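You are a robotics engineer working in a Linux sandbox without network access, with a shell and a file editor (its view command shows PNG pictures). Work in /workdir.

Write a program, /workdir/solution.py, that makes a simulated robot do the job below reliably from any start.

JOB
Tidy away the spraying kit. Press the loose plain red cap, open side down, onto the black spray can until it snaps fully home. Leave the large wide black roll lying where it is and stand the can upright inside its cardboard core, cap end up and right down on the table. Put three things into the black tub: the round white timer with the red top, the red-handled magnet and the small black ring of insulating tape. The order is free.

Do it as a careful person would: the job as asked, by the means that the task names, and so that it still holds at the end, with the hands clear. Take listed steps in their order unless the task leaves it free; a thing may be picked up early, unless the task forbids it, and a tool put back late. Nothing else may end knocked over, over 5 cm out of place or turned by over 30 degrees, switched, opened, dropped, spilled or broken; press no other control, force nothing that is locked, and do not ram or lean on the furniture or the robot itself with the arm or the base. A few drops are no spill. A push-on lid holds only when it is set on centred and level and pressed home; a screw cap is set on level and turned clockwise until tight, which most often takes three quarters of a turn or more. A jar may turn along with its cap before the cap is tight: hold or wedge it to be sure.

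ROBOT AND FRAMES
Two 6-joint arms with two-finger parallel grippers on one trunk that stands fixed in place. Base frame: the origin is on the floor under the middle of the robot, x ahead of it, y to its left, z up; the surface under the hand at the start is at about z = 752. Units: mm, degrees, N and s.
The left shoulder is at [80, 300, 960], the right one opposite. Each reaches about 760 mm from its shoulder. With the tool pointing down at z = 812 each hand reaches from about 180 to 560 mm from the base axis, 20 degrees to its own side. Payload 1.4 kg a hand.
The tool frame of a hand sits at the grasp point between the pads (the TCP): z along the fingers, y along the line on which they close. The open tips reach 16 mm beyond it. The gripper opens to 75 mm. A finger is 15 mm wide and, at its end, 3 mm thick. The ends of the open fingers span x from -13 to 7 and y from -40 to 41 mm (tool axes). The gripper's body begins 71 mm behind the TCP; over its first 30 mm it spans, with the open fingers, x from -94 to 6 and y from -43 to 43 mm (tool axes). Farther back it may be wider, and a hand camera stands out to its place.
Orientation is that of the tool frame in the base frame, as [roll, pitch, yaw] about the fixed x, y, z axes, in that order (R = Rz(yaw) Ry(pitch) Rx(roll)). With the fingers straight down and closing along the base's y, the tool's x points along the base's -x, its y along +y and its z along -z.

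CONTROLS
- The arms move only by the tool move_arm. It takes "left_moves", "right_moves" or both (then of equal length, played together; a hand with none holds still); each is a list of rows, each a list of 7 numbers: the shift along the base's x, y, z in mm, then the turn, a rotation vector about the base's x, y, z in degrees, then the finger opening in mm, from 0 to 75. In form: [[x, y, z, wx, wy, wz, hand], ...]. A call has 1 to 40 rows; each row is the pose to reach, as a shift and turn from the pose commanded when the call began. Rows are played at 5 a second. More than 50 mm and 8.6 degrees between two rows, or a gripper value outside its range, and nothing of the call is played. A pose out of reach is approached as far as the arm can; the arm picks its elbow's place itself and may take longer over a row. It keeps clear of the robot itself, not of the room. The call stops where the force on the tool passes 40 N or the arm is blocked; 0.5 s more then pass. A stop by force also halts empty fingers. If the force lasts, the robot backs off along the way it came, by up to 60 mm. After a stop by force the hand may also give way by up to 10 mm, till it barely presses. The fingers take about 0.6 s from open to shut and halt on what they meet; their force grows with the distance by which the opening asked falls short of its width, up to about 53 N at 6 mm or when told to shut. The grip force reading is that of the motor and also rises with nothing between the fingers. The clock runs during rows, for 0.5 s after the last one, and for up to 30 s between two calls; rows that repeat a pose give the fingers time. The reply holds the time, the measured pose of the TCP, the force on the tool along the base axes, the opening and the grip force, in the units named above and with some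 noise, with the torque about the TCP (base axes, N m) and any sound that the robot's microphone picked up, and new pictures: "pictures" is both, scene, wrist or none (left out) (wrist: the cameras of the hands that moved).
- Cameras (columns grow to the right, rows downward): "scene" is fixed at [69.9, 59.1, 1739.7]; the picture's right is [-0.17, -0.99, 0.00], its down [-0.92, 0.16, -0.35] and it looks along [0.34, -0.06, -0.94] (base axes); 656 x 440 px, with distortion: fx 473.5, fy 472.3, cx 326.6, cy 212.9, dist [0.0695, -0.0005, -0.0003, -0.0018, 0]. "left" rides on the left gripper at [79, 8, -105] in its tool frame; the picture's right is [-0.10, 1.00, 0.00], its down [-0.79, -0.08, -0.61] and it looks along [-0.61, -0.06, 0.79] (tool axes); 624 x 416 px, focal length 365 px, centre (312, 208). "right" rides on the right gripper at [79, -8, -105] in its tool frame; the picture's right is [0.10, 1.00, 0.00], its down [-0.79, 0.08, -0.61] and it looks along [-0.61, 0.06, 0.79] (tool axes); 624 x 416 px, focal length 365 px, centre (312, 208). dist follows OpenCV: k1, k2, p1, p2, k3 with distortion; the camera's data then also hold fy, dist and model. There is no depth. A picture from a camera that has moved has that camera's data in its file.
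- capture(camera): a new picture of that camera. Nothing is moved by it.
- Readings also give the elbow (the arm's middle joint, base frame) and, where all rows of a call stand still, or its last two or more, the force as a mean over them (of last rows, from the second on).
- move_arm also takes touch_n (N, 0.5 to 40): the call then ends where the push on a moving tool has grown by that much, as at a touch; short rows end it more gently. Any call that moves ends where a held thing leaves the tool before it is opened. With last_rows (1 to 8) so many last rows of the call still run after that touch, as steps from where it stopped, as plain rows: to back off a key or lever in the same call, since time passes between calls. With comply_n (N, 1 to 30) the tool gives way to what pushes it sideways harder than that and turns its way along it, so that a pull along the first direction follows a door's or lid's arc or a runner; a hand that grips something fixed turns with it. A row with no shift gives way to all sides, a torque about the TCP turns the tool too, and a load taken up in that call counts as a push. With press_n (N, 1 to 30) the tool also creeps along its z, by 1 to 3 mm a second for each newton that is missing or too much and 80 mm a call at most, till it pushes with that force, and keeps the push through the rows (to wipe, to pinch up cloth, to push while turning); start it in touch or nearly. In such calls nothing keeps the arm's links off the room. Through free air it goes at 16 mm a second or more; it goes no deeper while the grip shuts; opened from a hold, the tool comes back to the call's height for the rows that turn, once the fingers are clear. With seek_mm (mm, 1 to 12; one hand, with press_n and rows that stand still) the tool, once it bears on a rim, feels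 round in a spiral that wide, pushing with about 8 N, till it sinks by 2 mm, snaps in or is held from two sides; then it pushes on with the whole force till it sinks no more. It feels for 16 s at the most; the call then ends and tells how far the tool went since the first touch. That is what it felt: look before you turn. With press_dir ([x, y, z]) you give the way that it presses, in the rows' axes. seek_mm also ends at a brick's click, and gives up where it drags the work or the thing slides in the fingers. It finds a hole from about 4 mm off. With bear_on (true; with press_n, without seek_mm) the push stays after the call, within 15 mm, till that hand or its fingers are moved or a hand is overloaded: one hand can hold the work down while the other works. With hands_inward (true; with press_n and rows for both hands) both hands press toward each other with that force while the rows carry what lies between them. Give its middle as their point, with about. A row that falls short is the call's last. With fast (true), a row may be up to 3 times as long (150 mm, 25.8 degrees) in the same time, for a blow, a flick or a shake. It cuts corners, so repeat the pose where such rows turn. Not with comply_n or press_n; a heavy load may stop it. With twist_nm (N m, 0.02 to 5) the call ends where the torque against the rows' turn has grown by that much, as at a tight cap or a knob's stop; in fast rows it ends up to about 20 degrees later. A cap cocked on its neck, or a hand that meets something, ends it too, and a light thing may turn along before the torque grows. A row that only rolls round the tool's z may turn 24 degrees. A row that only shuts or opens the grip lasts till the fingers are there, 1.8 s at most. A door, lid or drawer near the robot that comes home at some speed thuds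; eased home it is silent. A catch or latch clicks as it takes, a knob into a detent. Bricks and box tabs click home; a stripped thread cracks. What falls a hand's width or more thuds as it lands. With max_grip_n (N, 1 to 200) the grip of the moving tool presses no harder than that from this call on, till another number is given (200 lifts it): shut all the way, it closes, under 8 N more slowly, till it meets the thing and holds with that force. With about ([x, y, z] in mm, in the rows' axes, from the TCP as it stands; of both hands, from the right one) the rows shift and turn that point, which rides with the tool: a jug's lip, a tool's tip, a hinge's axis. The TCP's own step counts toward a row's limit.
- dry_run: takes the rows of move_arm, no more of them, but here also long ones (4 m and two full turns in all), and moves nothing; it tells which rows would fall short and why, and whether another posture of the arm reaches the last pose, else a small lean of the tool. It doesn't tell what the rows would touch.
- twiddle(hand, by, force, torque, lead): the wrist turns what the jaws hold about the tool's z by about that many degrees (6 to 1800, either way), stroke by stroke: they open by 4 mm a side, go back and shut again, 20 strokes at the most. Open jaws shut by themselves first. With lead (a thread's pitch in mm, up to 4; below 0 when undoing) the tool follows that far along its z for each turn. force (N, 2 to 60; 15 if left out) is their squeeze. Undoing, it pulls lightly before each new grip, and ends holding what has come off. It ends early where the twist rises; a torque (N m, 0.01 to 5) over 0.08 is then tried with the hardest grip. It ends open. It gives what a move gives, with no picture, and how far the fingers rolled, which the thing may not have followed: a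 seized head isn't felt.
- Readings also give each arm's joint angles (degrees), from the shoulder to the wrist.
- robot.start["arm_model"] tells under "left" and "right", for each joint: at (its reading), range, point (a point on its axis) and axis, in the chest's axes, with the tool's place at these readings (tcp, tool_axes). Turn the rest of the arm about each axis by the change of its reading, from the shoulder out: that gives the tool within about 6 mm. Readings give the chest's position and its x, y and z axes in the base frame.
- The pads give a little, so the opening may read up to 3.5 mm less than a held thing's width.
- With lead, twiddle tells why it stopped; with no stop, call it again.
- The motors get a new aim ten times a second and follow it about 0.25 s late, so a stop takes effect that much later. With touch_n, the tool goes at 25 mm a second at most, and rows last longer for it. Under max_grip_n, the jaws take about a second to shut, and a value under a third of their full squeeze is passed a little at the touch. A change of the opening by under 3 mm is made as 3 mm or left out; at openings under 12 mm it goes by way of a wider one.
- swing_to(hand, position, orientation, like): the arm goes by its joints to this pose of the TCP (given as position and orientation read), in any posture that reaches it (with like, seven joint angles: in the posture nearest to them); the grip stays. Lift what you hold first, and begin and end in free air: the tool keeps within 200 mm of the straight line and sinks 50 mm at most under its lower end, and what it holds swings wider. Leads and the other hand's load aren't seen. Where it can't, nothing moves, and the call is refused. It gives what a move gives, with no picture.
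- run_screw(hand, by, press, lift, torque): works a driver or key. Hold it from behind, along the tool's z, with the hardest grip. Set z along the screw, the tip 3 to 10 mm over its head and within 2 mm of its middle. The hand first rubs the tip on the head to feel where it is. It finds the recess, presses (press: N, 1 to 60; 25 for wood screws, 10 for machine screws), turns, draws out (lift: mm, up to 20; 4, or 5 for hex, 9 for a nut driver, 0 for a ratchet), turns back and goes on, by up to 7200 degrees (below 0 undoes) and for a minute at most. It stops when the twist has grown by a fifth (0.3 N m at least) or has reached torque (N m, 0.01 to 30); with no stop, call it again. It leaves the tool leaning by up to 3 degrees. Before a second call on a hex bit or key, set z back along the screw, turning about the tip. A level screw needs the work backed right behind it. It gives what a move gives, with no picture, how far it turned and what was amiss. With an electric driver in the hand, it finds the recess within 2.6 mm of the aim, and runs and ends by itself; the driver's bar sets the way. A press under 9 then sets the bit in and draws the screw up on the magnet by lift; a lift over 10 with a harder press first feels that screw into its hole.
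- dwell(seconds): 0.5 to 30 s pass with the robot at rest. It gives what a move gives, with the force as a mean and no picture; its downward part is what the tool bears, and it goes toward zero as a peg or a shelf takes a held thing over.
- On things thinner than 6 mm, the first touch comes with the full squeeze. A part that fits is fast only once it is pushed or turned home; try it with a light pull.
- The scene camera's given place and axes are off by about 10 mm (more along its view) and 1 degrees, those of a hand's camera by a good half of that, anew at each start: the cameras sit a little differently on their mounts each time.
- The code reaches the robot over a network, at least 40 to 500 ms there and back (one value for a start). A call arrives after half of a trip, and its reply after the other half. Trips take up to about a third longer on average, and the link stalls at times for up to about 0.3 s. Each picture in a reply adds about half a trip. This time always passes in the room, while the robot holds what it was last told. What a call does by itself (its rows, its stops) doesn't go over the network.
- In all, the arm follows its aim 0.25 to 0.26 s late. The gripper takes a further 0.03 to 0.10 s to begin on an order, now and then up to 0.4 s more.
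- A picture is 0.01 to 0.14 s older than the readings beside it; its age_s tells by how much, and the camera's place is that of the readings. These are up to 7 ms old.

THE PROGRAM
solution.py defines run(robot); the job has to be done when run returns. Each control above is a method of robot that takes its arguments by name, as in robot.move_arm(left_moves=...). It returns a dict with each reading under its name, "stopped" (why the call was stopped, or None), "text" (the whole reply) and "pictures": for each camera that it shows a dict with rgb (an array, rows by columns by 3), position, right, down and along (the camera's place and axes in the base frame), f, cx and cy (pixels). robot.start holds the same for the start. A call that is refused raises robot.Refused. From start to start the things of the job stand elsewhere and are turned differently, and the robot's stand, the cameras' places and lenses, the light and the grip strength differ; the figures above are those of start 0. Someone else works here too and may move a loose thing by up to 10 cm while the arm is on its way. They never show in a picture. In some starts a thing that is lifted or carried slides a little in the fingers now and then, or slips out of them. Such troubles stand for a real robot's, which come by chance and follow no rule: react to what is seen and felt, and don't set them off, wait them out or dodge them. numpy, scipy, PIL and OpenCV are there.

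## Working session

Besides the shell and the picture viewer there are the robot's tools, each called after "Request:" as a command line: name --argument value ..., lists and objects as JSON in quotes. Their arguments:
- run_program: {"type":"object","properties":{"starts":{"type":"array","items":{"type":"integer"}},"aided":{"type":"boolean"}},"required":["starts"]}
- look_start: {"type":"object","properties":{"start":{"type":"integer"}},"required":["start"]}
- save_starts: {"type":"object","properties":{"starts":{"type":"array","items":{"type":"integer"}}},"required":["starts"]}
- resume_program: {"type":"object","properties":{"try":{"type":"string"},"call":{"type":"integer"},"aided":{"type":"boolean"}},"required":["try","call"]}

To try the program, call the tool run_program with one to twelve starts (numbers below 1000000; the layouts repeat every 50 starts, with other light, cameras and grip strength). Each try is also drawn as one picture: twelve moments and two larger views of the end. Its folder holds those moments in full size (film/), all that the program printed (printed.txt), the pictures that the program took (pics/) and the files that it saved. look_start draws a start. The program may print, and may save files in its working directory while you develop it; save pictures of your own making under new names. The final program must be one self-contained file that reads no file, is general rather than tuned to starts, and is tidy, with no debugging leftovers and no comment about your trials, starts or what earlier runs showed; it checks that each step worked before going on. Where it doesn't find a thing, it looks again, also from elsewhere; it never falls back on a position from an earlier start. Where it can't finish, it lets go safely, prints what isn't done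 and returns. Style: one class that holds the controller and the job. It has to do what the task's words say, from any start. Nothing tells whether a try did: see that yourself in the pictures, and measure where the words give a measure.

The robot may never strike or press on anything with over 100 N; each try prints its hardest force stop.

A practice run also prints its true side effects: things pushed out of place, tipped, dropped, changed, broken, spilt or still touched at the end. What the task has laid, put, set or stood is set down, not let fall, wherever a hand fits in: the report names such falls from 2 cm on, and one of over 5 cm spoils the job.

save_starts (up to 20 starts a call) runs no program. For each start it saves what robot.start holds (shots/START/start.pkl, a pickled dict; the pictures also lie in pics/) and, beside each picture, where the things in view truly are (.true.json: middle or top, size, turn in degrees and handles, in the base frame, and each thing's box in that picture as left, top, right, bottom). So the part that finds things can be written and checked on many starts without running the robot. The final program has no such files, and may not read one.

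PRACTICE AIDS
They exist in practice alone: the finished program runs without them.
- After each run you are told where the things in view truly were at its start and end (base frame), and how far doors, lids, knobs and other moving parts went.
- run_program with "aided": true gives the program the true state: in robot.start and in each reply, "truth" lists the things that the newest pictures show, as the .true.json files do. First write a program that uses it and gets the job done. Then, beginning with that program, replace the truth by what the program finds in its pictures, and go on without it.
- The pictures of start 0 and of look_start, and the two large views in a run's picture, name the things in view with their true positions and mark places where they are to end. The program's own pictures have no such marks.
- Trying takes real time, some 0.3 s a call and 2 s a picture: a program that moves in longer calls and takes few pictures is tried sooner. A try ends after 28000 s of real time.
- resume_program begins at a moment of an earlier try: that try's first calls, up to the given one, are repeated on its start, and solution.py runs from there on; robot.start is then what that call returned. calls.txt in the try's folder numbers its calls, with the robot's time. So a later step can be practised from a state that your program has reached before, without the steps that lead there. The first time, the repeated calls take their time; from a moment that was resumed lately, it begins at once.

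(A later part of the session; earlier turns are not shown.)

```bash
cd /workdir && cat src/p2.py
```

```text
# --------------------------------------------------------------------------------------- grasps

LOOSE = ("magnet", "tape", "timer")
NAMES = ("tub", "roll", "cap", "timer", "tape", "can", "magnet")
HOSTS = {"cap": "can", "magnet": "tub", "tape": "tub", "timer": "tub", "tub": "tub", "can": "roll"}
SQUEEZE = {"cap": 8, "can": 30, "timer": 20, "magnet": 25, "tape": 15, "tub": 25}
WEIGHT = {"cap": 0.2, "can": 3.5, "timer": 1.1, "magnet": 1.4, "tape": 0.3, "tub": 0}
SURE = {"tub": 0.5, "roll": 0.45, "cap": 0.55, "timer": 0.55, "tape": 0.55, "can": 0.47, "magnet": 0.45}
AMPLE = 15
TUB_HOME = 42
CLUTTER_TOP = TABLE + 55
MAP_CORNER, MAP_CELL, MAP_CELLS = np.array([-100.0, -900.0]), 5.0, (220, 360)


def grasps(name):
    """Ways to hold an upright thing: the tool's pose in its axes, the width held, the openings to take and leave it."""
    found = []
    for tilt in range(0, 70, 5):
        cos, sin = math.cos(math.radians(tilt)), math.sin(math.radians(tilt))
        ahead, low = min(3, 4 + 6 * cos - 16 * sin), 5 + 16 * cos + 6 * sin
        below_top = min(52, (54 - (32 + ahead) * sin) / cos)
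        ways = {"cap": [((ahead, 0, 33), 64, 75, 75, 0.25 * abs(tilt - 15))],
                "can": [((ahead, 0, CAP_SEAT + 51 - below_top), 65, 75, 75, 0)],
                "timer": [((ahead, 0, 38), 62, 75, 71, 0), ((ahead, 0, 48), 62, 75, 71, 1)],
                "magnet": [((ahead, 0, 52), 24, 48, 36, 0), ((ahead, 0, 62), 24, 48, 36, 2)],
                "tape": [((max(-5, tilt / 6 - 11.5), side, low), 14, 38, 24, 0) for side in (-23.5, 23.5)]
                + [((ahead - 3, 0, low), 61, 75, 70, 0)]}[name]
        found += [Record(tool=leaning(place, 0, tilt), width=width, take=take, leave=leave, cost=cost + 0.06 * abs(tilt - 20),
                         lift=SHAPES["capped can" if name == "can" else name].height - place[2] + 38)
                  for place, width, take, leave, cost in ways]
    return sorted(found, key=lambda grasp: grasp.cost)


def pinches():
    """Ways to hold the tub by its rim, with the fingers along the wall and sloping as it does."""
    tub, found = SHAPES["tub"], []
    for place, normal in zip(ring_points(tub, 19.6, tub.height - 5), tub.normals):
        corner = np.abs(normal).min() > 0.01
        for side, tilt in itertools.product((-1, 1), range(20, 75, 5)):
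            tip_depth = 16 * math.cos(math.radians(tilt)) + 6 * math.sin(math.radians(tilt))
            wall = yawed(place, math.degrees(math.atan2(normal[1], normal[0])) - 90 * side) @ pose(turn=(-8 * side, 0, 0))
            found.append(Record(tool=wall @ leaning((-4, 0, tip_depth - 10), 0, tilt), width=7, take=28, leave=28, lift=40,
                                cost=0.06 * tilt + 2 * corner))
    return found


def blend(first, last, share):
    """The pose that lies this share of the way from first to last."""
    result = first @ pose(turn=share * parts(inverse(first) @ last)[3:])
    result[:3, 3] = first[:3, 3] + share * (last[:3, 3] - first[:3, 3])
    return result


def step_count(first, last, shift, turn):
    return math.ceil(max(apart(first, last) / shift, np.linalg.norm(parts(inverse(first) @ last)[3:]) / turn, 1))


class Job:
    """The controller, what it knows of the table, and the steps of the job."""

    def __init__(self, robot):
        self.robot = robot
        self.readings = dict(robot.start)
        self.openings = {hand: 75.0 for hand in SIDE}
        self.leads = {hand: np.zeros(6) for hand in SIDE}
        self.borne = {hand: 0.0 for hand in SIDE}
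        self.mounts = {hand: camera_mount(hand) for hand in SIDE}
        self.finger_shots = {hand: [robot.start["pictures"][hand]] for hand in SIDE}
        self.mean, self.spread, self.values = np.zeros((3, 0))
        self.covariance = np.zeros((0, 0))
        self.errors = {hand: self.add_unknowns(ARM_MEAN, ARM_SPREAD) for hand in SIDE}
        self.errors["scene"] = self.add_unknowns(np.zeros(6), (8, 8, 15, 1, 1, 1))
        self.sightings, self.calibrated = [], set()
        self.things, self.stowed, self.lost, self.newest = {}, {}, {}, {}
        self.load = self.active = self.working_on = self.tub_home = self.open_table = self.spare_spots = None
        self.relays, self.mishaps, self.alarms, self.searches = Counter(), Counter(), Counter(), Counter()
        self.capped = self.snapped = False

    # ------------------------------------------------------------------------------ estimating

    def add_unknowns(self, mean, spread):
        """Adds numbers to those that are estimated, and tells where they are kept."""
        first = len(self.mean)
        self.mean, self.values = np.append(self.mean, mean), np.append(self.values, mean)
        self.spread = np.append(self.spread, spread)
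        known, self.covariance = self.covariance, np.diag(self.spread ** 2)
        self.covariance[:first, :first] = known
        return slice(first, len(self.mean))

    def note(self, name, placed, loose=5.0, sunk=0.5, shape=None):
        """Takes a thing to be at a new place, give or take loose mm along the table and sunk mm in height."""
        up = np.abs(placed[2, :3])
        spread = np.concatenate([loose + (sunk - loose) * up, 0.4 * sunk + loose * up * (name == "tub")])
        shape = shape or (self.things[name].shape if name in self.things else SHAPES[name])
        self.things[name] = Record(shape=shape, base=placed, at=self.add_unknowns(np.zeros(6), spread), sunk=sunk)

    def lose(self, name):
        """Gives up a thing's place, and keeps in mind where it was last."""
        self.lost[name] = self.place_of(name)
        del self.things[name]

    def place_of(self, name):
        if self.load and self.load.name == name:
            return self.tool(self.load.hand) @ self.load.grip
        thing = self.things[name]
        return thing.base @ nudge(self.values[thing.at])

    def camera(self, view, errors=None):
        errors = self.values[self.errors[view.source]] if errors is None else errors
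        if view.source == "scene":
            return view.given @ nudge(errors)
        return true_tool(view.source, view.joints, errors) @ self.mounts[view.source]

    def expect(self, view, thing):
        """A thing's pose before a camera, the unknowns that it depends on, and how it moves with them."""
        placed = inverse(self.camera(view)) @ thing.base @ nudge(self.values[thing.at])
        unknowns = np.r_[self.errors[view.source], thing.at]
        return placed, unknowns, np.hstack([-adjoint(inverse(placed)) @ view.motion, np.eye(6)])

    def estimate(self):
        """Brings all unknowns into line with all sightings; one that disagrees counts for less."""
        for _ in range(2):
            information = np.diag(self.spread ** -2.0)
            pull = (self.mean - self.values) / self.spread ** 2
            for view, thing, fit in self.sightings:
                placed, unknowns, motion = self.expect(view, thing)
                misfit = fit.rows @ parts(inverse(fit.placed) @ placed) + fit.misfit
                rows = fit.rows @ motion
                fit.weight = 1 / (1 + misfit @ misfit / 16) if hasattr(fit, "weight") else 1
                information[np.ix_(unknowns, unknowns)] += fit.weight * rows.T @ rows
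                pull[unknowns] -= fit.weight * rows.T @ misfit
            self.covariance = np.linalg.inv(information)
            self.values = self.values + self.covariance @ pull

    # --------------------------------------------------------------------------------- looking

    def fit_mount(self, hand):
        """Finds how a hand's camera sits from the open fingers, dark in all of its pictures."""
        shots = self.finger_shots[hand]
        picture = make_picture({**shots[0], "rgb": np.max([shot["rgb"] for shot in shots], axis=0)})
        edges = finger_edges(hand)

        def edges_at(placed):
            return some_edges(edges, in_view(picture, project(picture, carry(placed, edges.points))))

        covariance = np.diag([5, 5, 5, 0.5, 0.5, 0.5]) ** 2
        fits = [fit_outline(picture, edges_at, inverse(camera_mount(hand) @ pose((0, 0, depth))), covariance)
                for depth in range(-12, 13, 4)]
        self.mounts[hand] = inverse(max(filter(None, fits), key=lambda fit: fit.score).placed)

    def mask_hand(self, picture, hand):
        to_camera = inverse(self.mounts[hand])
        for piece in hand_pieces(hand, self.readings[f"{hand}_opening"]):
            picture.free &= ~cover(picture, carry(to_camera, piece), 5)

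    def mask_arms(self, picture, camera):
        cube = np.array(box((-42, 42), (-42, 42), (-42, 42)))
        for hand in SIDE:
            joints = self.joints(hand)
            frames = [inverse(camera) @ frame for frame in joint_frames(hand, joints)]
            for one, other in zip(frames[:4], frames[1:5]):
                picture.free &= ~cover(picture, np.vstack([carry(one, cube), carry(other, cube)]), 3)
            tool = inverse(camera) @ self.tool(hand)
            if self.load and self.load.hand == hand:
                picture.free &= ~cover(picture, carry(tool @ self.load.grip, self.things[self.load.name].shape.skin), 4)
            for piece in (np.vstack(hand_pieces(hand, self.openings[hand]) + [box((-140, 0), (-35, 35), (-135, -205))]),
                          np.array(box((-20, 100), (-18, 18), (-105, -140)))):
                picture.free &= ~cover(picture, carry(tool, piece), 4)

    def take_view(self, source, shrink=1):
        """A new picture, without the robot's own parts, and the view that it was taken from."""
        shot = self.robot.capture(camera=source)["pictures"][source]
        picture = make_picture(shot, shrink)
        view = Record(source=source, given=picture.placed, joints=None if source == "scene" else self.joints(source))
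        if source == "scene":
            self.mask_arms(picture, self.camera(view))
        else:
            if len(self.finger_shots[source]) < 4 and self.readings[f"{source}_opening"] > 74.6:
                self.finger_shots[source].append(shot)
                self.fit_mount(source)
            self.mask_hand(picture, source)
        errors, back = self.values[self.errors[source]], inverse(self.camera(view))
        view.motion = np.column_stack([parts(back @ self.camera(view, errors + step)) * 50
                                       for step in np.eye(len(errors)) / 50])
        return picture, view

    def edge_finder(self, picture, camera, name, shape, places=None, oval=0):
        """A function that gives the edges of a thing that are in view, for any pose before the camera."""
        places = places or {other: self.place_of(other) for other in self.things}
        others = [(self.things[other].shape, inverse(place) @ camera) for other, place in places.items()
                  if other != name]

        def edges_at(placed):
            edges = shape_edges(shape, inverse(placed)[:3, 3])
            edges.points *= 1 + oval * (1 - edges.points[:, 2:] / shape.height) * (1, -1, 0)
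            points = carry(placed, edges.points)
            shown = (points[:, 2] > 30) & in_view(picture, project(picture, points))
            shown &= ~behind_stand(carry(camera, points), camera[:3, 3])
            for other, to_other in others:
                if shown.any():
                    shown[shown] = ~hides(other, carry(to_other, points[shown]), to_other[:3, 3])
            edges_at.share = shown.mean()
            return some_edges(edges, shown)

        return edges_at

    def track(self, picture, view, name):
        """Looks for a thing where it should be: True if it is there, False if not, None if out of view."""
        thing = self.things[name]
        expected, unknowns, motion = self.expect(view, thing)
        covariance = motion @ self.covariance[np.ix_(unknowns, unknowns)] @ motion.T
        slack = np.diag(np.concatenate([3 - 2 * np.abs(thing.base[2, :3]), (0.5, 0.5, 2 if name == "tub" else 0.5)]))
        edges_at = self.edge_finder(picture, self.camera(view), name, thing.shape)
        edges_at(expected)
        share = edges_at.share
        vague = np.trace(covariance[:3, :3]) > 15 ** 2
        fit = share > (0.5 if vague else 0.2) and fit_outline(picture, edges_at, expected, covariance + slack ** 2)
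        self.trace("track", view.source, name, share, fit, picture, edges_at, expected)
        if not fit or fit.score < (0.3 if name == "can" else 0.35) or vague and fit.strict < 0.4:
            return False if share > 0.5 else None
        misfit = fit.rows @ parts(inverse(fit.placed) @ expected) + fit.misfit
        if misfit @ np.linalg.solve(fit.rows @ covariance @ fit.rows.T + np.eye(6), misfit) > 30:
            if share < 0.4:
                return None
            self.note(name, self.place_of(name), loose=8, sunk=thing.sunk)
        self.sightings.append((view, self.things[name], fit))
        self.estimate()
        return True

    def look(self, source):
        """Takes a picture and tells, for each thing, whether it shows where it should."""
        picture, view = self.take_view(source)
        held = self.load and self.load.name
        order = [name for name in ("roll", "cap", "timer", "tape", "tub", "magnet", "can") if name in self.things]
        seen = {held: self.check_load(picture)} if held and source == self.load.hand else {}
        for _ in range(2):
            seen.update({name: self.track(picture, view, name) for name in order if name != held and not seen.get(name)})
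            if source in self.calibrated:
                break
        self.newest[source] = picture, view
        return seen

    def check_load(self, picture):
        """Measures how the held thing sits in the fingers. The cap's open end goes oval in a grip."""
        load, shape = self.load, self.things[self.load.name].shape
        mount, to_grip = self.mounts[load.hand], adjoint(inverse(load.grip))
        oval = max(0, 65 - self.readings[f"{load.hand}_opening"]) / 86 if load.name == "cap" else 0
        edges_at = self.edge_finder(picture, self.tool(load.hand) @ mount, load.name, shape, oval=oval)
        if load.name == "can":  # It hangs plumb.
            still, others = np.diag((0.7, 0.7, 1.5, 0.15, 0.15, 0.5)) ** 2, []
        else:
            still, *others = (to_grip @ np.diag(spread) ** 2 @ to_grip.T for spread in ((2, 1, 2, 0.7, 1, 1), (6, 1, 6, 1, 8, 3)))
        guesses = [(0, still)] + [(slide, still + np.diag((2, 0, 25, 0, 0, 0))) for slide in (8, 20, 32)]
        best = None
        for slide, covariance in guesses + [(0, covariance) for covariance in others]:
            fit = fit_outline(picture, edges_at, inverse(mount) @ load.grip @ pose((0, 0, -slide)), covariance)
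            best = fit if fit and (not best or fit.score > best.score + 0.1) else best
        self.trace("load", load.hand, load.name, edges_at.share, best, picture, edges_at, inverse(mount) @ load.grip)
        if not best or best.score < 0.28:
            return False
        load.grip = mount @ best.placed
        return True

    def search(self, picture, view, name, shape, rests):
        """The best places on the table for a thing of this shape in a picture, best first."""
        camera, step = self.camera(view), 9 if name == "tub" else 5
        places = np.array(box(np.arange(40, 900, step), np.arange(-850, 850, step), [TABLE]))
        places = places[np.min([np.linalg.norm(places - arm_foot(hand), axis=1) for hand in SIDE], axis=0) < 900]
        pixels = project(picture, carry(inverse(camera), places + (0, 0, shape.height / 2)))
        places = places[((pixels > 0) & (pixels < picture.free.shape[::-1])).all(1)]
        for other in set(self.things) - {name} - ({"tub", "roll"} if name not in ("tub", "roll") else set()):
            places = places[np.linalg.norm(places - self.place_of(other)[:3, 3], axis=1) > 40]
        scores, choices = sweep(picture, camera, shape, rests, places)
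        edges_at, found = self.edge_finder(picture, camera, name, shape), []
        for _ in range(4):
            best = scores.argmax()
            rough = scores[best]
            scores[np.linalg.norm(places - places[best], axis=1) < 35] = 0
            placed = shifted(rests[choices[best]], places[best])
            up = np.abs(placed[2, :3])
            fit = fit_outline(picture, edges_at, inverse(camera) @ placed, np.diag([*(5 + 3 * up), *(1 + 5 * up)]) ** 2)
            if fit:
                found.append(Record(placed=placed, fit=fit, score=(rough + fit.strict * math.sqrt(edges_at.share)) / 2))
        self.trace("search", name, [(f.placed[:2, 3], round(f.score, 2)) for f in found])
        return sorted(found, key=lambda candidate: -candidate.score)

    def accept(self, view, name, shape, candidate):
        turn = parts(inverse(candidate.placed) @ self.camera(view) @ candidate.fit.placed)[3:]
        self.note(name, candidate.placed @ pose(turn=turn * np.abs(candidate.placed[2, :3])), loose=30, shape=shape)
        self.sightings.append((view, self.things[name], candidate.fit))
        self.estimate()

    def trace(self, *args):
        pass

    # ---------------------------------------------------------------------------------- moving

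    def joints(self, hand):
        roll, pitch, yaw = self.readings[f"{hand}_orientation"]
        return solve_joints(hand, yawed(self.readings[f"{hand}_position"], yaw)
                            @ pose(turn=(0, pitch, 0)) @ pose(turn=(roll, 0, 0)))

    def tool(self, hand):
        return true_tool(hand, self.joints(hand), self.values[self.errors[hand]])

    def posture(self, hand, tool):
        return read_joints(hand, tool, self.values[self.errors[hand]])

    def send(self, hand, rows, **options):
        self.active = hand
        rows = [[float(number) for number in (*row, self.openings[hand])] for row in rows]
        reply = self.robot.move_arm(**{f"{hand}_moves": rows}, **options)
        self.readings.update(reply)
        self.snapped |= self.working_on == "cap" and "snap" in reply["text"].partition("heard:")[2]
        return reply

    def glide(self, hand, goal, pace=30, bear=None):
        """Moves the tool straight to a pose, and meanwhile takes up the force to bear; below zero it presses down.

        The joints are soft and stick, so each aim is led by what the force and the friction hold it back.
        """
        def aim(joints, lead, force):
            return joint_frames(hand, joints + joint_stick(joints) * lead + joint_give(hand, joints) * force)[-1]

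        start, before = self.tool(hand), self.borne[hand]
        bear = before if bear is None else bear
        count = max(step_count(start, goal, pace / 1.5, pace / 9), math.ceil(abs(bear - before) / 2)) + 1
        shares = np.arange(1, count + 1) / count
        steps = [(tamed(self.posture(hand, blend(start, goal, share))), before + share * (bear - before))
                 for share in shares ** 2 * (3 - 2 * shares)]
        for first in range(0, count, 32):
            joints, lead, force = self.joints(hand), self.leads[hand], self.borne[hand]
            frames = [aim(joints, lead, force)]
            for posture, force in steps[first:first + 32]:
                joints, lead = posture, np.clip(lead + (posture - joints) / 0.15, -1, 1)
                last, frame = frames[-1], aim(joints, lead, force)
                frames += [blend(last, frame, share) for share in np.linspace(0, 1, step_count(last, frame, 49, 8.4) + 1)[1:]]
            reply = self.send(hand, [[*(frame - frames[0])[:3, 3], *parts(frame @ inverse(frames[0]))[3:]]
                                     for frame in frames[1:]])
            self.leads[hand], self.borne[hand] = (0 * lead, max(force, 0)) if reply["stopped"] else (lead, force)
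            self.trace("glide", hand, goal, reply)
            self.check_grip(reply["stopped"])
            if reply["stopped"]:
                raise RuntimeError(f"the {hand} hand was {reply['stopped']}")

    def miss(self, hand, goal, rise=0.5):
        """How far the tool, or the foot of what it holds, is from a goal. Height counts by the share rise."""
        tool, point = self.tool(hand), self.load.grip[:3, 3] if self.load and self.load.name != "tub" else np.zeros(3)
        shift, turn = carry(goal, point) - carry(tool, point), parts(inverse(tool) @ goal)[3:]
        return np.linalg.norm([*shift * (1, 1, rise), *turn * (0.7, 0.7, 0.3)])

    def settle(self, hand, goal, within):
        """Corrects what is left over from a move."""
        for _ in range(6):
            miss = self.miss(hand, goal)
            if miss < within:
                break
            self.glide(hand, blend(self.tool(hand), goal, 0.75 if miss < 5 else 1), pace=15)

    def lower(self, hand, goal, within=2.5):
        """Goes down to a pose in steps, short ones while off the line, and tells how far above it the tool ends."""
        patience, held_back = 8, 0
        for _ in range(25):
            above, off = self.tool(hand)[2, 3] - goal[2, 3], self.miss(hand, goal, rise=0) > within
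            patience -= off
            step = raised(goal, max(0, above - (4 if off and patience > 0 else 16 if above < 70 else 30)))
            self.glide(hand, step, pace=20)
            short = self.tool(hand)[2, 3] - step[2, 3]
            held_back = max(0, held_back + short - 1.5)
            pushed = self.readings[f"{hand}_wrist_force"][2] + self.borne[hand] > 5.5
            if held_back > (3 if pushed else 13) or self.miss(hand, goal, rise=0) > 13:
                break
            if step[2, 3] == goal[2, 3] and short < 3.5:
                break
        return self.tool(hand)[2, 3] - goal[2, 3]

    def lift(self, hand, height):
        """Goes straight up, the first part in short steps."""
        start = self.tool(hand)
        for step in [step for step in (8, 22) if step < height - 5] + [height]:
            self.glide(hand, raised(start, step), pace=25)

    def set_fingers(self, hand, opening, force=200):
        if opening != self.openings[hand] or not opening:
            self.openings[hand] = opening
            self.send(hand, np.zeros((2 if opening else 4, 6)), max_grip_n=force)

    def check_grip(self, stopped):
        load = self.load
        if load and ("left the tool" in (stopped or "")
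                     or self.readings[f"{load.hand}_opening"] < load.width - max(2, 0.25 * load.width)):
            self.lose(load.name)
            self.load, self.borne[load.hand] = None, 0
            raise RuntimeError(f"the {load.name} has slipped from the fingers")

    # -------------------------------------------------------------------------------- planning

    def solids(self, without=()):
        """Shapes and inverse poses of the things that are to be kept clear of."""
        held = self.load and self.load.name
        solids = [(thing.shape, inverse(self.place_of(name))) for name, thing in self.things.items()
                  if name != held and name not in without]
        if "tub" in self.things and held != "tub" and "tub" not in without:
            solids += [(thing.shape, inverse(self.place_of("tub") @ thing.base)) for thing in self.stowed.values()]
        return solids

    def clutter_gap(self, points):
        cells = np.clip(((points[:, :2] - MAP_CORNER) / MAP_CELL).round().astype(int), 0, np.array(MAP_CELLS) - 1)
        return np.hypot(self.open_table[cells[:, 0], cells[:, 1]], np.maximum(points[:, 2] - CLUTTER_TOP, 0))

    def room(self, hand, tool, balls, solids, wary=False):
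        """The least gap between an arm, with these balls on its tool, and the table, the things and the stand."""
        _, _, elbow, wrist, *_ = joint_frames(hand, self.posture(hand, tool))
        points = np.vstack([carry(tool, balls[:, :3]), np.linspace(wrist[:3, 3], elbow[:3, 3], 9)[:6]])
        radii = np.append(balls[:, 3], (46, 42, 40, 40, 40, 40))
        gaps = points[:, 2] - TABLE - radii
        least = (gaps if wary else np.where(radii > 0, gaps, 3 * gaps)).min()
        least = min(least, (stand_gap(points) - radii).min() + 6 * wary)
        if self.open_table is not None:
            least = min(least, max((self.clutter_gap(points) - radii).min(), 0 if wary else 5))
        for shape, to_shape in solids:
            if np.linalg.norm(carry(to_shape, tool[:3, 3])[:2]) < shape.reach + 2.2 * shape.height + 100:
                least = min(least, (distance(shape, shape.shadow, carry(to_shape, points)) - radii).min())
        return least

    def balls(self, hand):
        """The balls of a hand as it is now, with what it holds."""
        balls = hand_balls(hand, self.readings[f"{hand}_opening"], self.mounts[hand])
        if self.load and self.load.hand == hand:
            skin = carry(self.load.grip, self.things[self.load.name].shape.skin)
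            balls = np.vstack([balls, np.column_stack([skin, np.zeros(len(skin))])])
        return balls

    def route(self, hand, goal):
        """Poses that lead to a goal: straight up, across as low as there is room for, and straight down."""
        start, balls, solids = self.tool(hand), self.balls(hand), self.solids()
        lifts = (0, 15, 30, 50, 75, 100, 130, 165, 200, 240)
        middle = blend(start, goal, 0.5)
        turn = yawed((0, 0, 0), bearing(hand, middle[:3, 3]))
        bends = [shifted(middle, carry(turn, np.array(offset)))
                 for offset in box((-140, -70, 0, 70, 140), (-100, 0, 100), (0, 50, 100, 160, 220))]
        poses = [raised(end, lift) for end in (start, goal) for lift in lifts] + bends
        ups, downs = range(len(lifts)), range(len(lifts), 2 * len(lifts))
        ways = list(itertools.product(ups, downs)) + list(itertools.product(ups, range(2 * len(lifts), len(poses)), downs))
        spots = [frame[:3, 3].tolist() for frame in poses]
        ways.sort(key=lambda way: lifts[way[0]] + lifts[way[-1] - len(lifts)] + 30 * len(way)
                  + sum(math.dist(spots[a], spots[b]) for a, b in zip(way, way[1:])))
        known = {}

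        def plain_room(frame):
            ease = 6 + 4 * joint_room(self.posture(hand, frame))
            return ease if ease < -30 else min(ease, self.room(hand, frame, balls, solids, wary=True))

        def pose_room(frame):
            # Near a cramped end, it is enough if the way gets no tighter.
            return plain_room(frame) + max([0] + [lack for end, lack in ends if apart(frame, end) < 130])

        def leg_room(a, b):
            if (a, b) not in known:
                count = step_count(poses[a], poses[b], 15, 5) if a != b else 0
                shares = sorted(np.linspace(0, 1, count + 1), key=lambda share: abs(share - 0.5))
                least = math.inf
                for share in shares:
                    least = min(least, pose_room(blend(poses[a], poses[b], share)))
                    if least < 6:
                        break
                known[a, b] = least
            return known[a, b]

        ends = [(end, 9 - plain_room(end)) for end in (start, goal)]
        for margin in (22, 12, 6) if hand in self.calibrated else (45, 25):
            for way in ways:
                if (all(leg_room(a, a) >= margin for a in way)
                        and all(leg_room(a, b) >= margin for a, b in zip(way, way[1:]))):
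                    return [poses[a] for a in way if a not in (0, len(lifts))] + [goal]
        return None

    def travel(self, hand, goal):
        poses = self.route(hand, goal)
        if not poses:
            raise RuntimeError(f"the {hand} hand finds no free way")
        for frame in poses:
            self.glide(hand, frame, pace=36 if self.load else 46)

    def park(self, hand, swing=0):
        """Draws an arm back and up, out of the scene camera's way."""
        foot = yawed(arm_foot(hand), -SIDE[hand] * swing)
        goal = foot @ leaning((195, 0, 100), 0, 22)
        if apart(self.tool(hand), goal) > 40:
            self.travel(hand, goal)
        if not (self.load and self.load.hand == hand):
            self.set_fingers(hand, 75)
```

```bash
cd /workdir && sed -n 1,330p src/p3.py
```

```text
    def reach(self, hand, grasp, position, opening, lift, solids, memo):
        """The best heading for a grasp of a thing at this position, with a score; None if there is none."""
        key = (hand, grasp.tool.tobytes(), position.tobytes(), opening)
        if key not in memo:
            if (hand, opening) not in memo:
                memo[hand, opening] = hand_balls(hand, opening, self.mounts[hand])
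            best = None
            for swing in sorted(range(-96, 97, 12), key=abs):
                if best and best.score >= AMPLE - 0.05 * abs(swing) - best.strain:
                    break
                heading = bearing(hand, position) + swing
                tool = yawed(position, heading) @ grasp.tool
                ease = joint_room(self.posture(hand, tool))
                ease = ease > 5 and min(ease, joint_room(self.posture(hand, raised(tool, lift))))
                gap = ease > 5 and self.room(hand, tool, memo[hand, opening], solids)
                if gap >= 3:
                    strain = 0.25 * max(0, 22 - ease)
                    score = min(gap, AMPLE) - 0.05 * abs(swing) - strain
                    if not best or score > best.score:
                        best = Record(heading=heading, score=score, gap=gap, strain=strain * (swing == 0))
            memo[key] = best
        return memo[key]

    def plan_move(self, name, source, spots, solids, memo):
        """The best hand, grasp and headings for carrying a thing from source, or from nowhere, to one of the spots."""
        best = None
        ways = [(self.load.grasp, self.load.hand)] if self.load else itertools.product(grasps(name), SIDE)
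        for grasp, hand in ways if spots else ():
            if best and best.score >= AMPLE - grasp.cost - spots[0].cost:
                break
            take = Record(score=AMPLE) if source is None else self.reach(hand, grasp, source, grasp.take, grasp.lift, solids, memo)
            for spot in spots if take else ():
                if best and best.score >= take.score - grasp.cost - spot.cost:
                    break
                slack = (0, 0, 8 * (spot.host == "tub"))
                leave = self.reach(hand, grasp, spot.position + slack, grasp.leave, spot.lift - slack[2], solids, memo)
                score = leave and min(take.score, leave.score) - grasp.cost - spot.cost
                if leave and (not best or score > best.score):
                    best = Record(name=name, hand=hand, grasp=grasp, source=source, take=take, spot=spot,
                                  leave=leave, score=score)
        return best

    def spot_on(self, host, offset, lift, cost=0.0):
        """A place to put a thing, tied to the thing that is to carry it."""
        offset = np.array(offset, float)
        return Record(host=host, offset=offset, lift=lift, cost=cost,
                      position=carry(self.place_of(host), offset) if host else offset)

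    def goal_spots(self, name):
        """Where a thing is to end, best first."""
        if name == "cap":
            return [self.spot_on("can", (0, 0, CAP_SEAT), 50)]
        if name == "can":
            return [self.spot_on("roll", (0, 0, 0), 75)]
        inside = {other: thing.base[:3, 3] for other, thing in self.stowed.items()}
        radius, spots = SHAPES[name].radius, []
        if name != "tape" and "tape" in inside:
            top = inside["tape"] + (0, 0, SHAPES["tape"].height)
            offsets = [(top + (x, y, 0), math.hypot(x, y) / 3 + 6 * (name == "magnet"))
                       for x, y, _ in box((-6, 0, 6), (-6, 0, 6), (0,))]
        else:
            offsets = []
        # The floor holds two of the things with ease, so the timer goes onto the flat ring.
        for x, y, z in box(range(-48, 49, 8), range(-16, 17, 8), (TUB_FLOOR,)):
            if inside or abs(x) >= (40 if name == "magnet" else 16):
                offsets.append((np.array([x, y, z]), 6 * (name == "timer")))
        for offset, cost in offsets:
            gaps = [73 - abs(offset[0]) - radius, 46 - abs(offset[1]) - radius]
            gaps += [math.dist(offset[:2], place[:2]) - radius - SHAPES[other].radius for other, place in inside.items()
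                     if place[2] + SHAPES[other].height > offset[2] + 5]
            if min(gaps) > 1:
                spots.append(self.spot_on("tub", offset, 98 - offset[2], cost + max(0, 11 - min(gaps))))
        return sorted(spots, key=lambda spot: spot.cost)

    def first_spots(self):
        """The spots for the magnet in the empty tub, rated also by the room that they leave for the ring."""
        spots = self.goal_spots("magnet")
        for end in (-1, 1):
            self.stowed["magnet"] = Record(shape=SHAPES["magnet"], base=pose((42 * end, 0, TUB_FLOOR)))
            ring = self.plan_move("tape", None, self.goal_spots("tape"), self.solids(LOOSE), {})
            del self.stowed["magnet"]
            for spot in spots:
                spot.cost += (spot.offset[0] * end > 0) * (1.5 * max(0, 7 - ring.score) if ring else 30)
        return sorted(spots, key=lambda spot: spot.cost)

    def can_take(self, name, position, solids):
        """Whether some hand has room to take a thing from this position."""
        memo = {}
        ways = (self.reach(hand, grasp, position, grasp.take, grasp.lift, solids, memo) for grasp in grasps(name) for hand in SIDE)
        return any(way and way.score > 5 for way in ways)

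    def table_spots(self, name, solids):
        """Free places on the cloth for putting a thing down meanwhile, the roomiest first."""
        places = self.spare_spots
        gaps = self.clutter_gap(places)
        for shape, to_shape in solids:
            gaps = np.minimum(gaps, distance(shape, shape.shadow, carry(to_shape, places)))
        gaps, spots = gaps - SHAPES[name].radius, []
        for i in np.argsort(-gaps):
            if gaps[i] > 12 and all(math.dist(places[i], spot.position) > 45 for spot in spots):
                spots.append(self.spot_on(None, places[i], 30, 0.1 * max(0, 45 - gaps[i])))
        return spots

    def plan(self, name):
        """The next move for a thing: to its goal, or to a place on the table from where that goes better."""
        solids, memo = self.solids([name]), {}
        goals = self.first_spots() if name == "magnet" and not self.stowed else self.goal_spots(name)
        if not self.plan_move(name, None, goals, solids, memo):
            return None
        source = self.place_of(name)[:3, 3]
        best = self.plan_move(name, source, goals, solids, memo)
        if self.relays[name] < 3 and not (best and best.score > AMPLE - 6):
            for spot in self.table_spots(name, solids):
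                first = self.plan_move(name, source, [spot], solids, memo)
                second = first and self.plan_move(name, spot.position, goals, solids, memo)
                if second:
                    detour = math.dist(source, spot.position) + math.dist(spot.position, second.spot.position)
                    first.score = min(first.score + 2, second.score) - 2 - 0.003 * detour - 3 * self.relays[name]
                    best = first if not best or first.score > best.score else best
        return best

    def lane_gap(self, lane, name, placed):
        """The gap between a thing and the balls that the tub and the hand sweep in a slide."""
        shape = self.things[name].shape
        return (distance(shape, shape.shadow, carry(inverse(placed), lane[:, :3])) - lane[:, 3]).min()

    def movable(self):
        return [name for name in (*LOOSE, "cap", "can") if name in self.things and not self.is_done(name)]

    def plan_slide(self, ends):
        """The best hand, pinch and end for sliding the tub, of these ends with their costs."""
        tub, movable = self.place_of("tub"), self.movable()
        solids, fixed = self.solids(movable), self.solids([*movable, "tub"])
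        skin = np.column_stack([SHAPES["tub"].skin, np.zeros(len(SHAPES["tub"].skin))])
        plans = []
        for hand in SIDE:
            balls, options, chosen = hand_balls(hand, 28, self.mounts[hand]), [], []
            farthest = max([tub] + [end for end, _ in ends], key=lambda end: math.dist(end[:3, 3], arm_foot(hand)))
            for pinch in pinches():
                ease = joint_room(self.posture(hand, farthest @ pinch.tool))
                gap = ease > 3 and self.room(hand, tub @ pinch.tool, balls, solids)
                if gap > 3:
                    options.append((min(gap, 8) - pinch.cost - 0.3 * max(0, 22 - ease), pinch))
            for score, pinch in sorted(options, key=lambda option: -option[0]):
                if len(chosen) < 8 and all(apart(pinch.tool, other.tool) > 15 for other in chosen):
                    chosen.append(pinch)
                    swept = np.vstack([skin, np.column_stack([carry(pinch.tool, balls[:, :3]), balls[:, 3]])])
                    plans += [self.judge_slide(hand, pinch, end, swept, fixed, score - cost) for end, cost in ends]
        return max(filter(None, plans), key=lambda plan: plan.score, default=None)

    def judge_slide(self, hand, pinch, end, swept, fixed, score):
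        """Rates one way of sliding the tub; None if it is out of reach or something is in the way for good."""
        tub = self.place_of("tub")
        frames = [blend(tub, end, share) for share in np.linspace(0, 1, step_count(tub, end, 20, 5) + 1)]
        if min(joint_room(self.posture(hand, frame @ pinch.tool)) for frame in frames) < 3:
            return None
        lane = np.array([np.column_stack([carry(frame, swept[:, :3]), swept[:, 3]]) for frame in frames])
        gaps = [self.clutter_gap(lane.reshape(-1, 4)).reshape(len(frames), -1) + 8]
        gaps += [distance(shape, shape.shadow, carry(to_shape, lane[..., :3])) for shape, to_shape in fixed]
        gaps = np.minimum((np.array(gaps) - swept[:, 3]).min(2), AMPLE)
        squeeze = (np.minimum(gaps[:, 0], gaps[:, -1] if self.tub_home is not None else AMPLE) - gaps.min(1)).max()
        if squeeze > 7:
            return None
        lane = lane.reshape(-1, 4)
        blockers = [name for name in self.movable() if self.lane_gap(lane, name, self.place_of(name)) < AMPLE]
        return Record(name="tub", hand=hand, grasp=pinch, end=end, lane=lane, blockers=blockers,
                      score=score - 0.5 * squeeze - 3 * len(blockers))

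    def plan_fetch(self):
        """A slide that brings the tub near enough for a hand to reach its floor."""
        tub, ends = self.place_of("tub"), []
        for hand, swing, (span, cost) in itertools.product(SIDE, range(-12, 13, 2), ((600, 4), (575, 1), (550, 0))):
            heading = yawed((*arm_foot(hand)[:2], TABLE), bearing(hand, tub[:3, 3]) + swing)
            end = shifted(tub, carry(heading, np.array([span, 0, 0])) - tub[:3, 3])
            ends.append((end, cost + apart(tub, end) / 25 + 3 * (apart(tub, end) > TUB_HOME - 5)))
        return self.plan_slide(sorted(ends, key=lambda entry: entry[1])[:45])

    def plan_return(self):
        """A slide that takes the tub back to where it stood, or nearly."""
        tub, home = self.place_of("tub"), self.tub_home
        plans = [self.plan_slide([(shifted(home, (tub - home)[:3, 3] * short / apart(tub, home)), short / 4)])
                 for short in (10, 22, 33)]
        return max(filter(None, plans), key=lambda plan: plan.score, default=None)

    def plan_clearing(self, slide):
        """A move that takes a thing out of the way of a slide, or from where it can't be taken afterwards."""
        for name in sorted(self.movable(), key=lambda name: name not in slide.blockers):
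            solids, source = self.solids([name]), self.place_of(name)[:3, 3]
            later = self.solids([name, "tub"]) + [(SHAPES["tub"], inverse(slide.end))]
            if name not in slide.blockers and (name not in LOOSE or self.can_take(name, source, later)):
                continue
            spots = [spot for spot in self.table_spots(name, solids)
                     if self.lane_gap(slide.lane, name, pose(spot.position)) > 28 and self.can_take(name, spot.position, later)]
            if name == "can" and self.snapped and self.lane_gap(slide.lane, name, self.place_of("roll")) > AMPLE:
                spots = self.goal_spots(name) + [Record(**{**vars(spot), "cost": spot.cost + 6}) for spot in spots]
            plan = self.relays[name] < 5 and self.plan_move(name, source, spots, solids, {})
            if plan:
                return plan
        return None

    def viewpoint(self, hand, name, near):
        """A pose close to near from which the hand's camera sees most of a thing."""
        picture = self.newest[hand][0]
        picture = Record(**{**vars(picture), "free": np.ones_like(picture.free)})
        self.mask_hand(picture, hand)
        balls, solids, best = self.balls(hand), self.solids(), (0, None)
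        places = {other: self.place_of(other) for other in self.things}
        turn = yawed((0, 0, 0), yaw_of(near))
        offsets = box((80, 40, 0, -40, -80, -130, -190, -250, -310), (0, -60, 60, -130, 130), (0, 30, 60, 110))
        for offset in sorted(offsets, key=np.linalg.norm):
            tool, cost = shifted(near, carry(turn, np.array(offset))), np.linalg.norm(offset) / 700
            if best[0] < 1 - cost and joint_room(self.posture(hand, tool)) > 4 and self.room(hand, tool, balls, solids, True) > 22:
                if self.load:
                    places[self.load.name] = tool @ self.load.grip
                camera = tool @ self.mounts[hand]
                edges_at = self.edge_finder(picture, camera, name, self.things[name].shape, places)
                edges_at(inverse(camera) @ places[name])
                best = max(best, (edges_at.share - cost, tool), key=lambda entry: entry[0])
        return best[1]

    # ------------------------------------------------------------------------------- surveying

    def missing(self):
        return [name for name in NAMES if name not in {**self.things, **self.stowed} and not (name == "cap" and self.capped)]

    def find_missing(self, picture, view):
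        """Searches a picture for the things whose place isn't known."""
        for name in self.missing():
            shape = SHAPES["capped can" if name == "can" and self.capped else name]
            yaws = yaw_of(self.lost.get(name, pose())) + np.arange(-84, 90, 12) if name == "tub" else [0]
            rests = [yawed((0, 0, 0), yaw) for yaw in yaws]
            found = self.search(picture, view, name, SHAPES["whole can"] if shape is SHAPES["can"] else shape, rests)
            if name == "cap" and "timer" not in self.things:
                found = self.sort_red_discs(picture, view, found)
            if found and found[0].score > SURE[name]:
                self.accept(view, name, shape, found[0])

    def sort_red_discs(self, picture, view, found):
        """Of the cap and the timer's top, the cap is the wider one and is red down to the table."""
        discs = [disc for disc in self.search(picture, view, "timer", SHAPES["timer"], [pose()]) if disc.score > 0.5]
        pairs = [(cap, disc) for cap in found for disc in discs if apart(cap.placed, disc.placed) < 30]
        if len(discs) < 2:
            return []
        pairs.sort(key=lambda pair: pair[1].score - pair[0].score - 2 * pair[1].fit.swell)
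        return [cap for cap, _ in pairs]

    def map_clutter(self, picture, view):
        """Marks what else is on the table, and the bare cloth between the things of the job."""
        to_camera = inverse(self.camera(view))
        known = ~picture.free
        for name, thing in self.things.items():
            known |= cover(picture, carry(to_camera @ self.place_of(name), thing.shape.skin), picture.focal[0] / 70)
        grey = cv2.GaussianBlur(picture.rgb.mean(2), (0, 0), 1)
        slope = np.hypot(cv2.Sobel(grey, -1, 1, 0), cv2.Sobel(grey, -1, 0, 1)) / 8
        rough = ((slope > 0.045 * (grey + 0.3)) | (grey < 0.3)) & ~known
        cells = np.array(box(*map(range, MAP_CELLS), (0,))) * MAP_CELL + (*MAP_CORNER, TABLE)
        pixels = project(picture, carry(to_camera, cells)).reshape(*MAP_CELLS, 2)
        clutter = look_up(rough.astype(np.float32), pixels) > 0.4
        self.open_table = cv2.distanceTransform((~clutter).astype(np.uint8), cv2.DIST_L2, 5) * MAP_CELL
        hull = cv2.convexHull(np.array([self.place_of(name)[:2, 3] for name in self.things], np.float32))
        cells = cells.reshape(*MAP_CELLS, 3)[::3, ::3][in_view(picture, pixels)[::3, ::3]]
        self.spare_spots = cells[[cv2.pointPolygonTest(hull, tuple(cell[:2]), True) > -25 for cell in cells]]
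        self.trace("map", clutter)

    def in_tub(self, placed):
        return "tub" in self.things and (np.abs(carry(inverse(self.place_of("tub")), placed[:3, 3])[:2]) < (80, 52)).all()

    def survey(self):
        """Draws the arms back and brings the places of all things up to date."""
        for swings in ((0, 0), (40, 0), (0, 40), (0, -45)):
            for hand, swing in zip(SIDE, swings):
                self.park(hand, swing)
            for name, seen in self.look("scene").items():
                if seen is False:
                    self.lose(name)
            self.find_missing(*self.newest["scene"])
            if self.load or all(self.searches[name] > 1 for name in self.missing()):
                break
        else:
            self.look_around()
        for name in set(LOOSE) & set(self.lost) - {*self.stowed, self.load and self.load.name}:
            placed = self.place_of(name) if name in self.things else self.lost[name]
            if self.in_tub(placed):
                self.stow(name, pose((*placed[:2, 3], min(placed[2, 3], TABLE + 22))))
        if self.open_table is None and len(self.things) > 2:
            self.map_clutter(*self.newest["scene"])
        for hand in SIDE:
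            self.park(hand)

    def look_around(self):
        """Searches for what is missing with the hands' cameras: where it was last, then among the other things."""
        targets = [self.lost[name][:3, 3] for name in self.missing() if name in self.lost]
        targets += sorted((self.place_of(name)[:3, 3] for name in self.things), key=lambda place: place[1])
        for target in targets + [arm_foot(hand) + (400, 0, 0) for hand in SIDE]:
            hand, other = sorted(SIDE, key=lambda hand: math.dist(target, arm_foot(hand)))
            self.park(other)
            if self.overlook(hand, target):
                self.find_missing(*self.take_view(hand, shrink=2))
            if not self.missing():
                break
        self.searches.update(self.missing())

    def overlook(self, hand, target, swing=0, tilt=0, nearest=100):
        """Looks at a place on the table from high above. False if the arm has no pose for that."""
        heading = yawed((*target[:2], TABLE), bearing(hand, target) + swing)
        for back, lean in itertools.product(range(nearest, 450, 40), range(tilt, 40, 5)):
            tool = heading @ leaning((-back, 0, 270), 0, lean)
            if joint_room(self.posture(hand, tool)) > 8 and tool[0, 3] > 180:
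                self.travel(hand, tool)
                self.look(hand)
                return True
        return False

    def calibrate(self, hand, targets):
        """Looks at the things from a few poses, which tells how the arm's readings are off."""
        if hand in self.calibrated:
            return
        self.overlook(hand, np.mean(targets, axis=0))
        self.overlook(hand, targets[0], 25, 15, 110)
        self.overlook(hand, targets[-1], -25, 5, 70)
        if sum(view.source == hand for view, _, _ in self.sightings) < 3:
            raise RuntimeError(f"the {hand} camera shows too little")
        self.calibrated.add(hand)

    # -------------------------------------------------------------------------------- handling

    def confirm(self, hand, name, thorough=True):
        """Makes sure that a thing is still there; where the hand's camera can't tell, by the scene camera."""
        self.note(name, self.place_of(name), loose=3, sunk=self.things[name].sunk)
```

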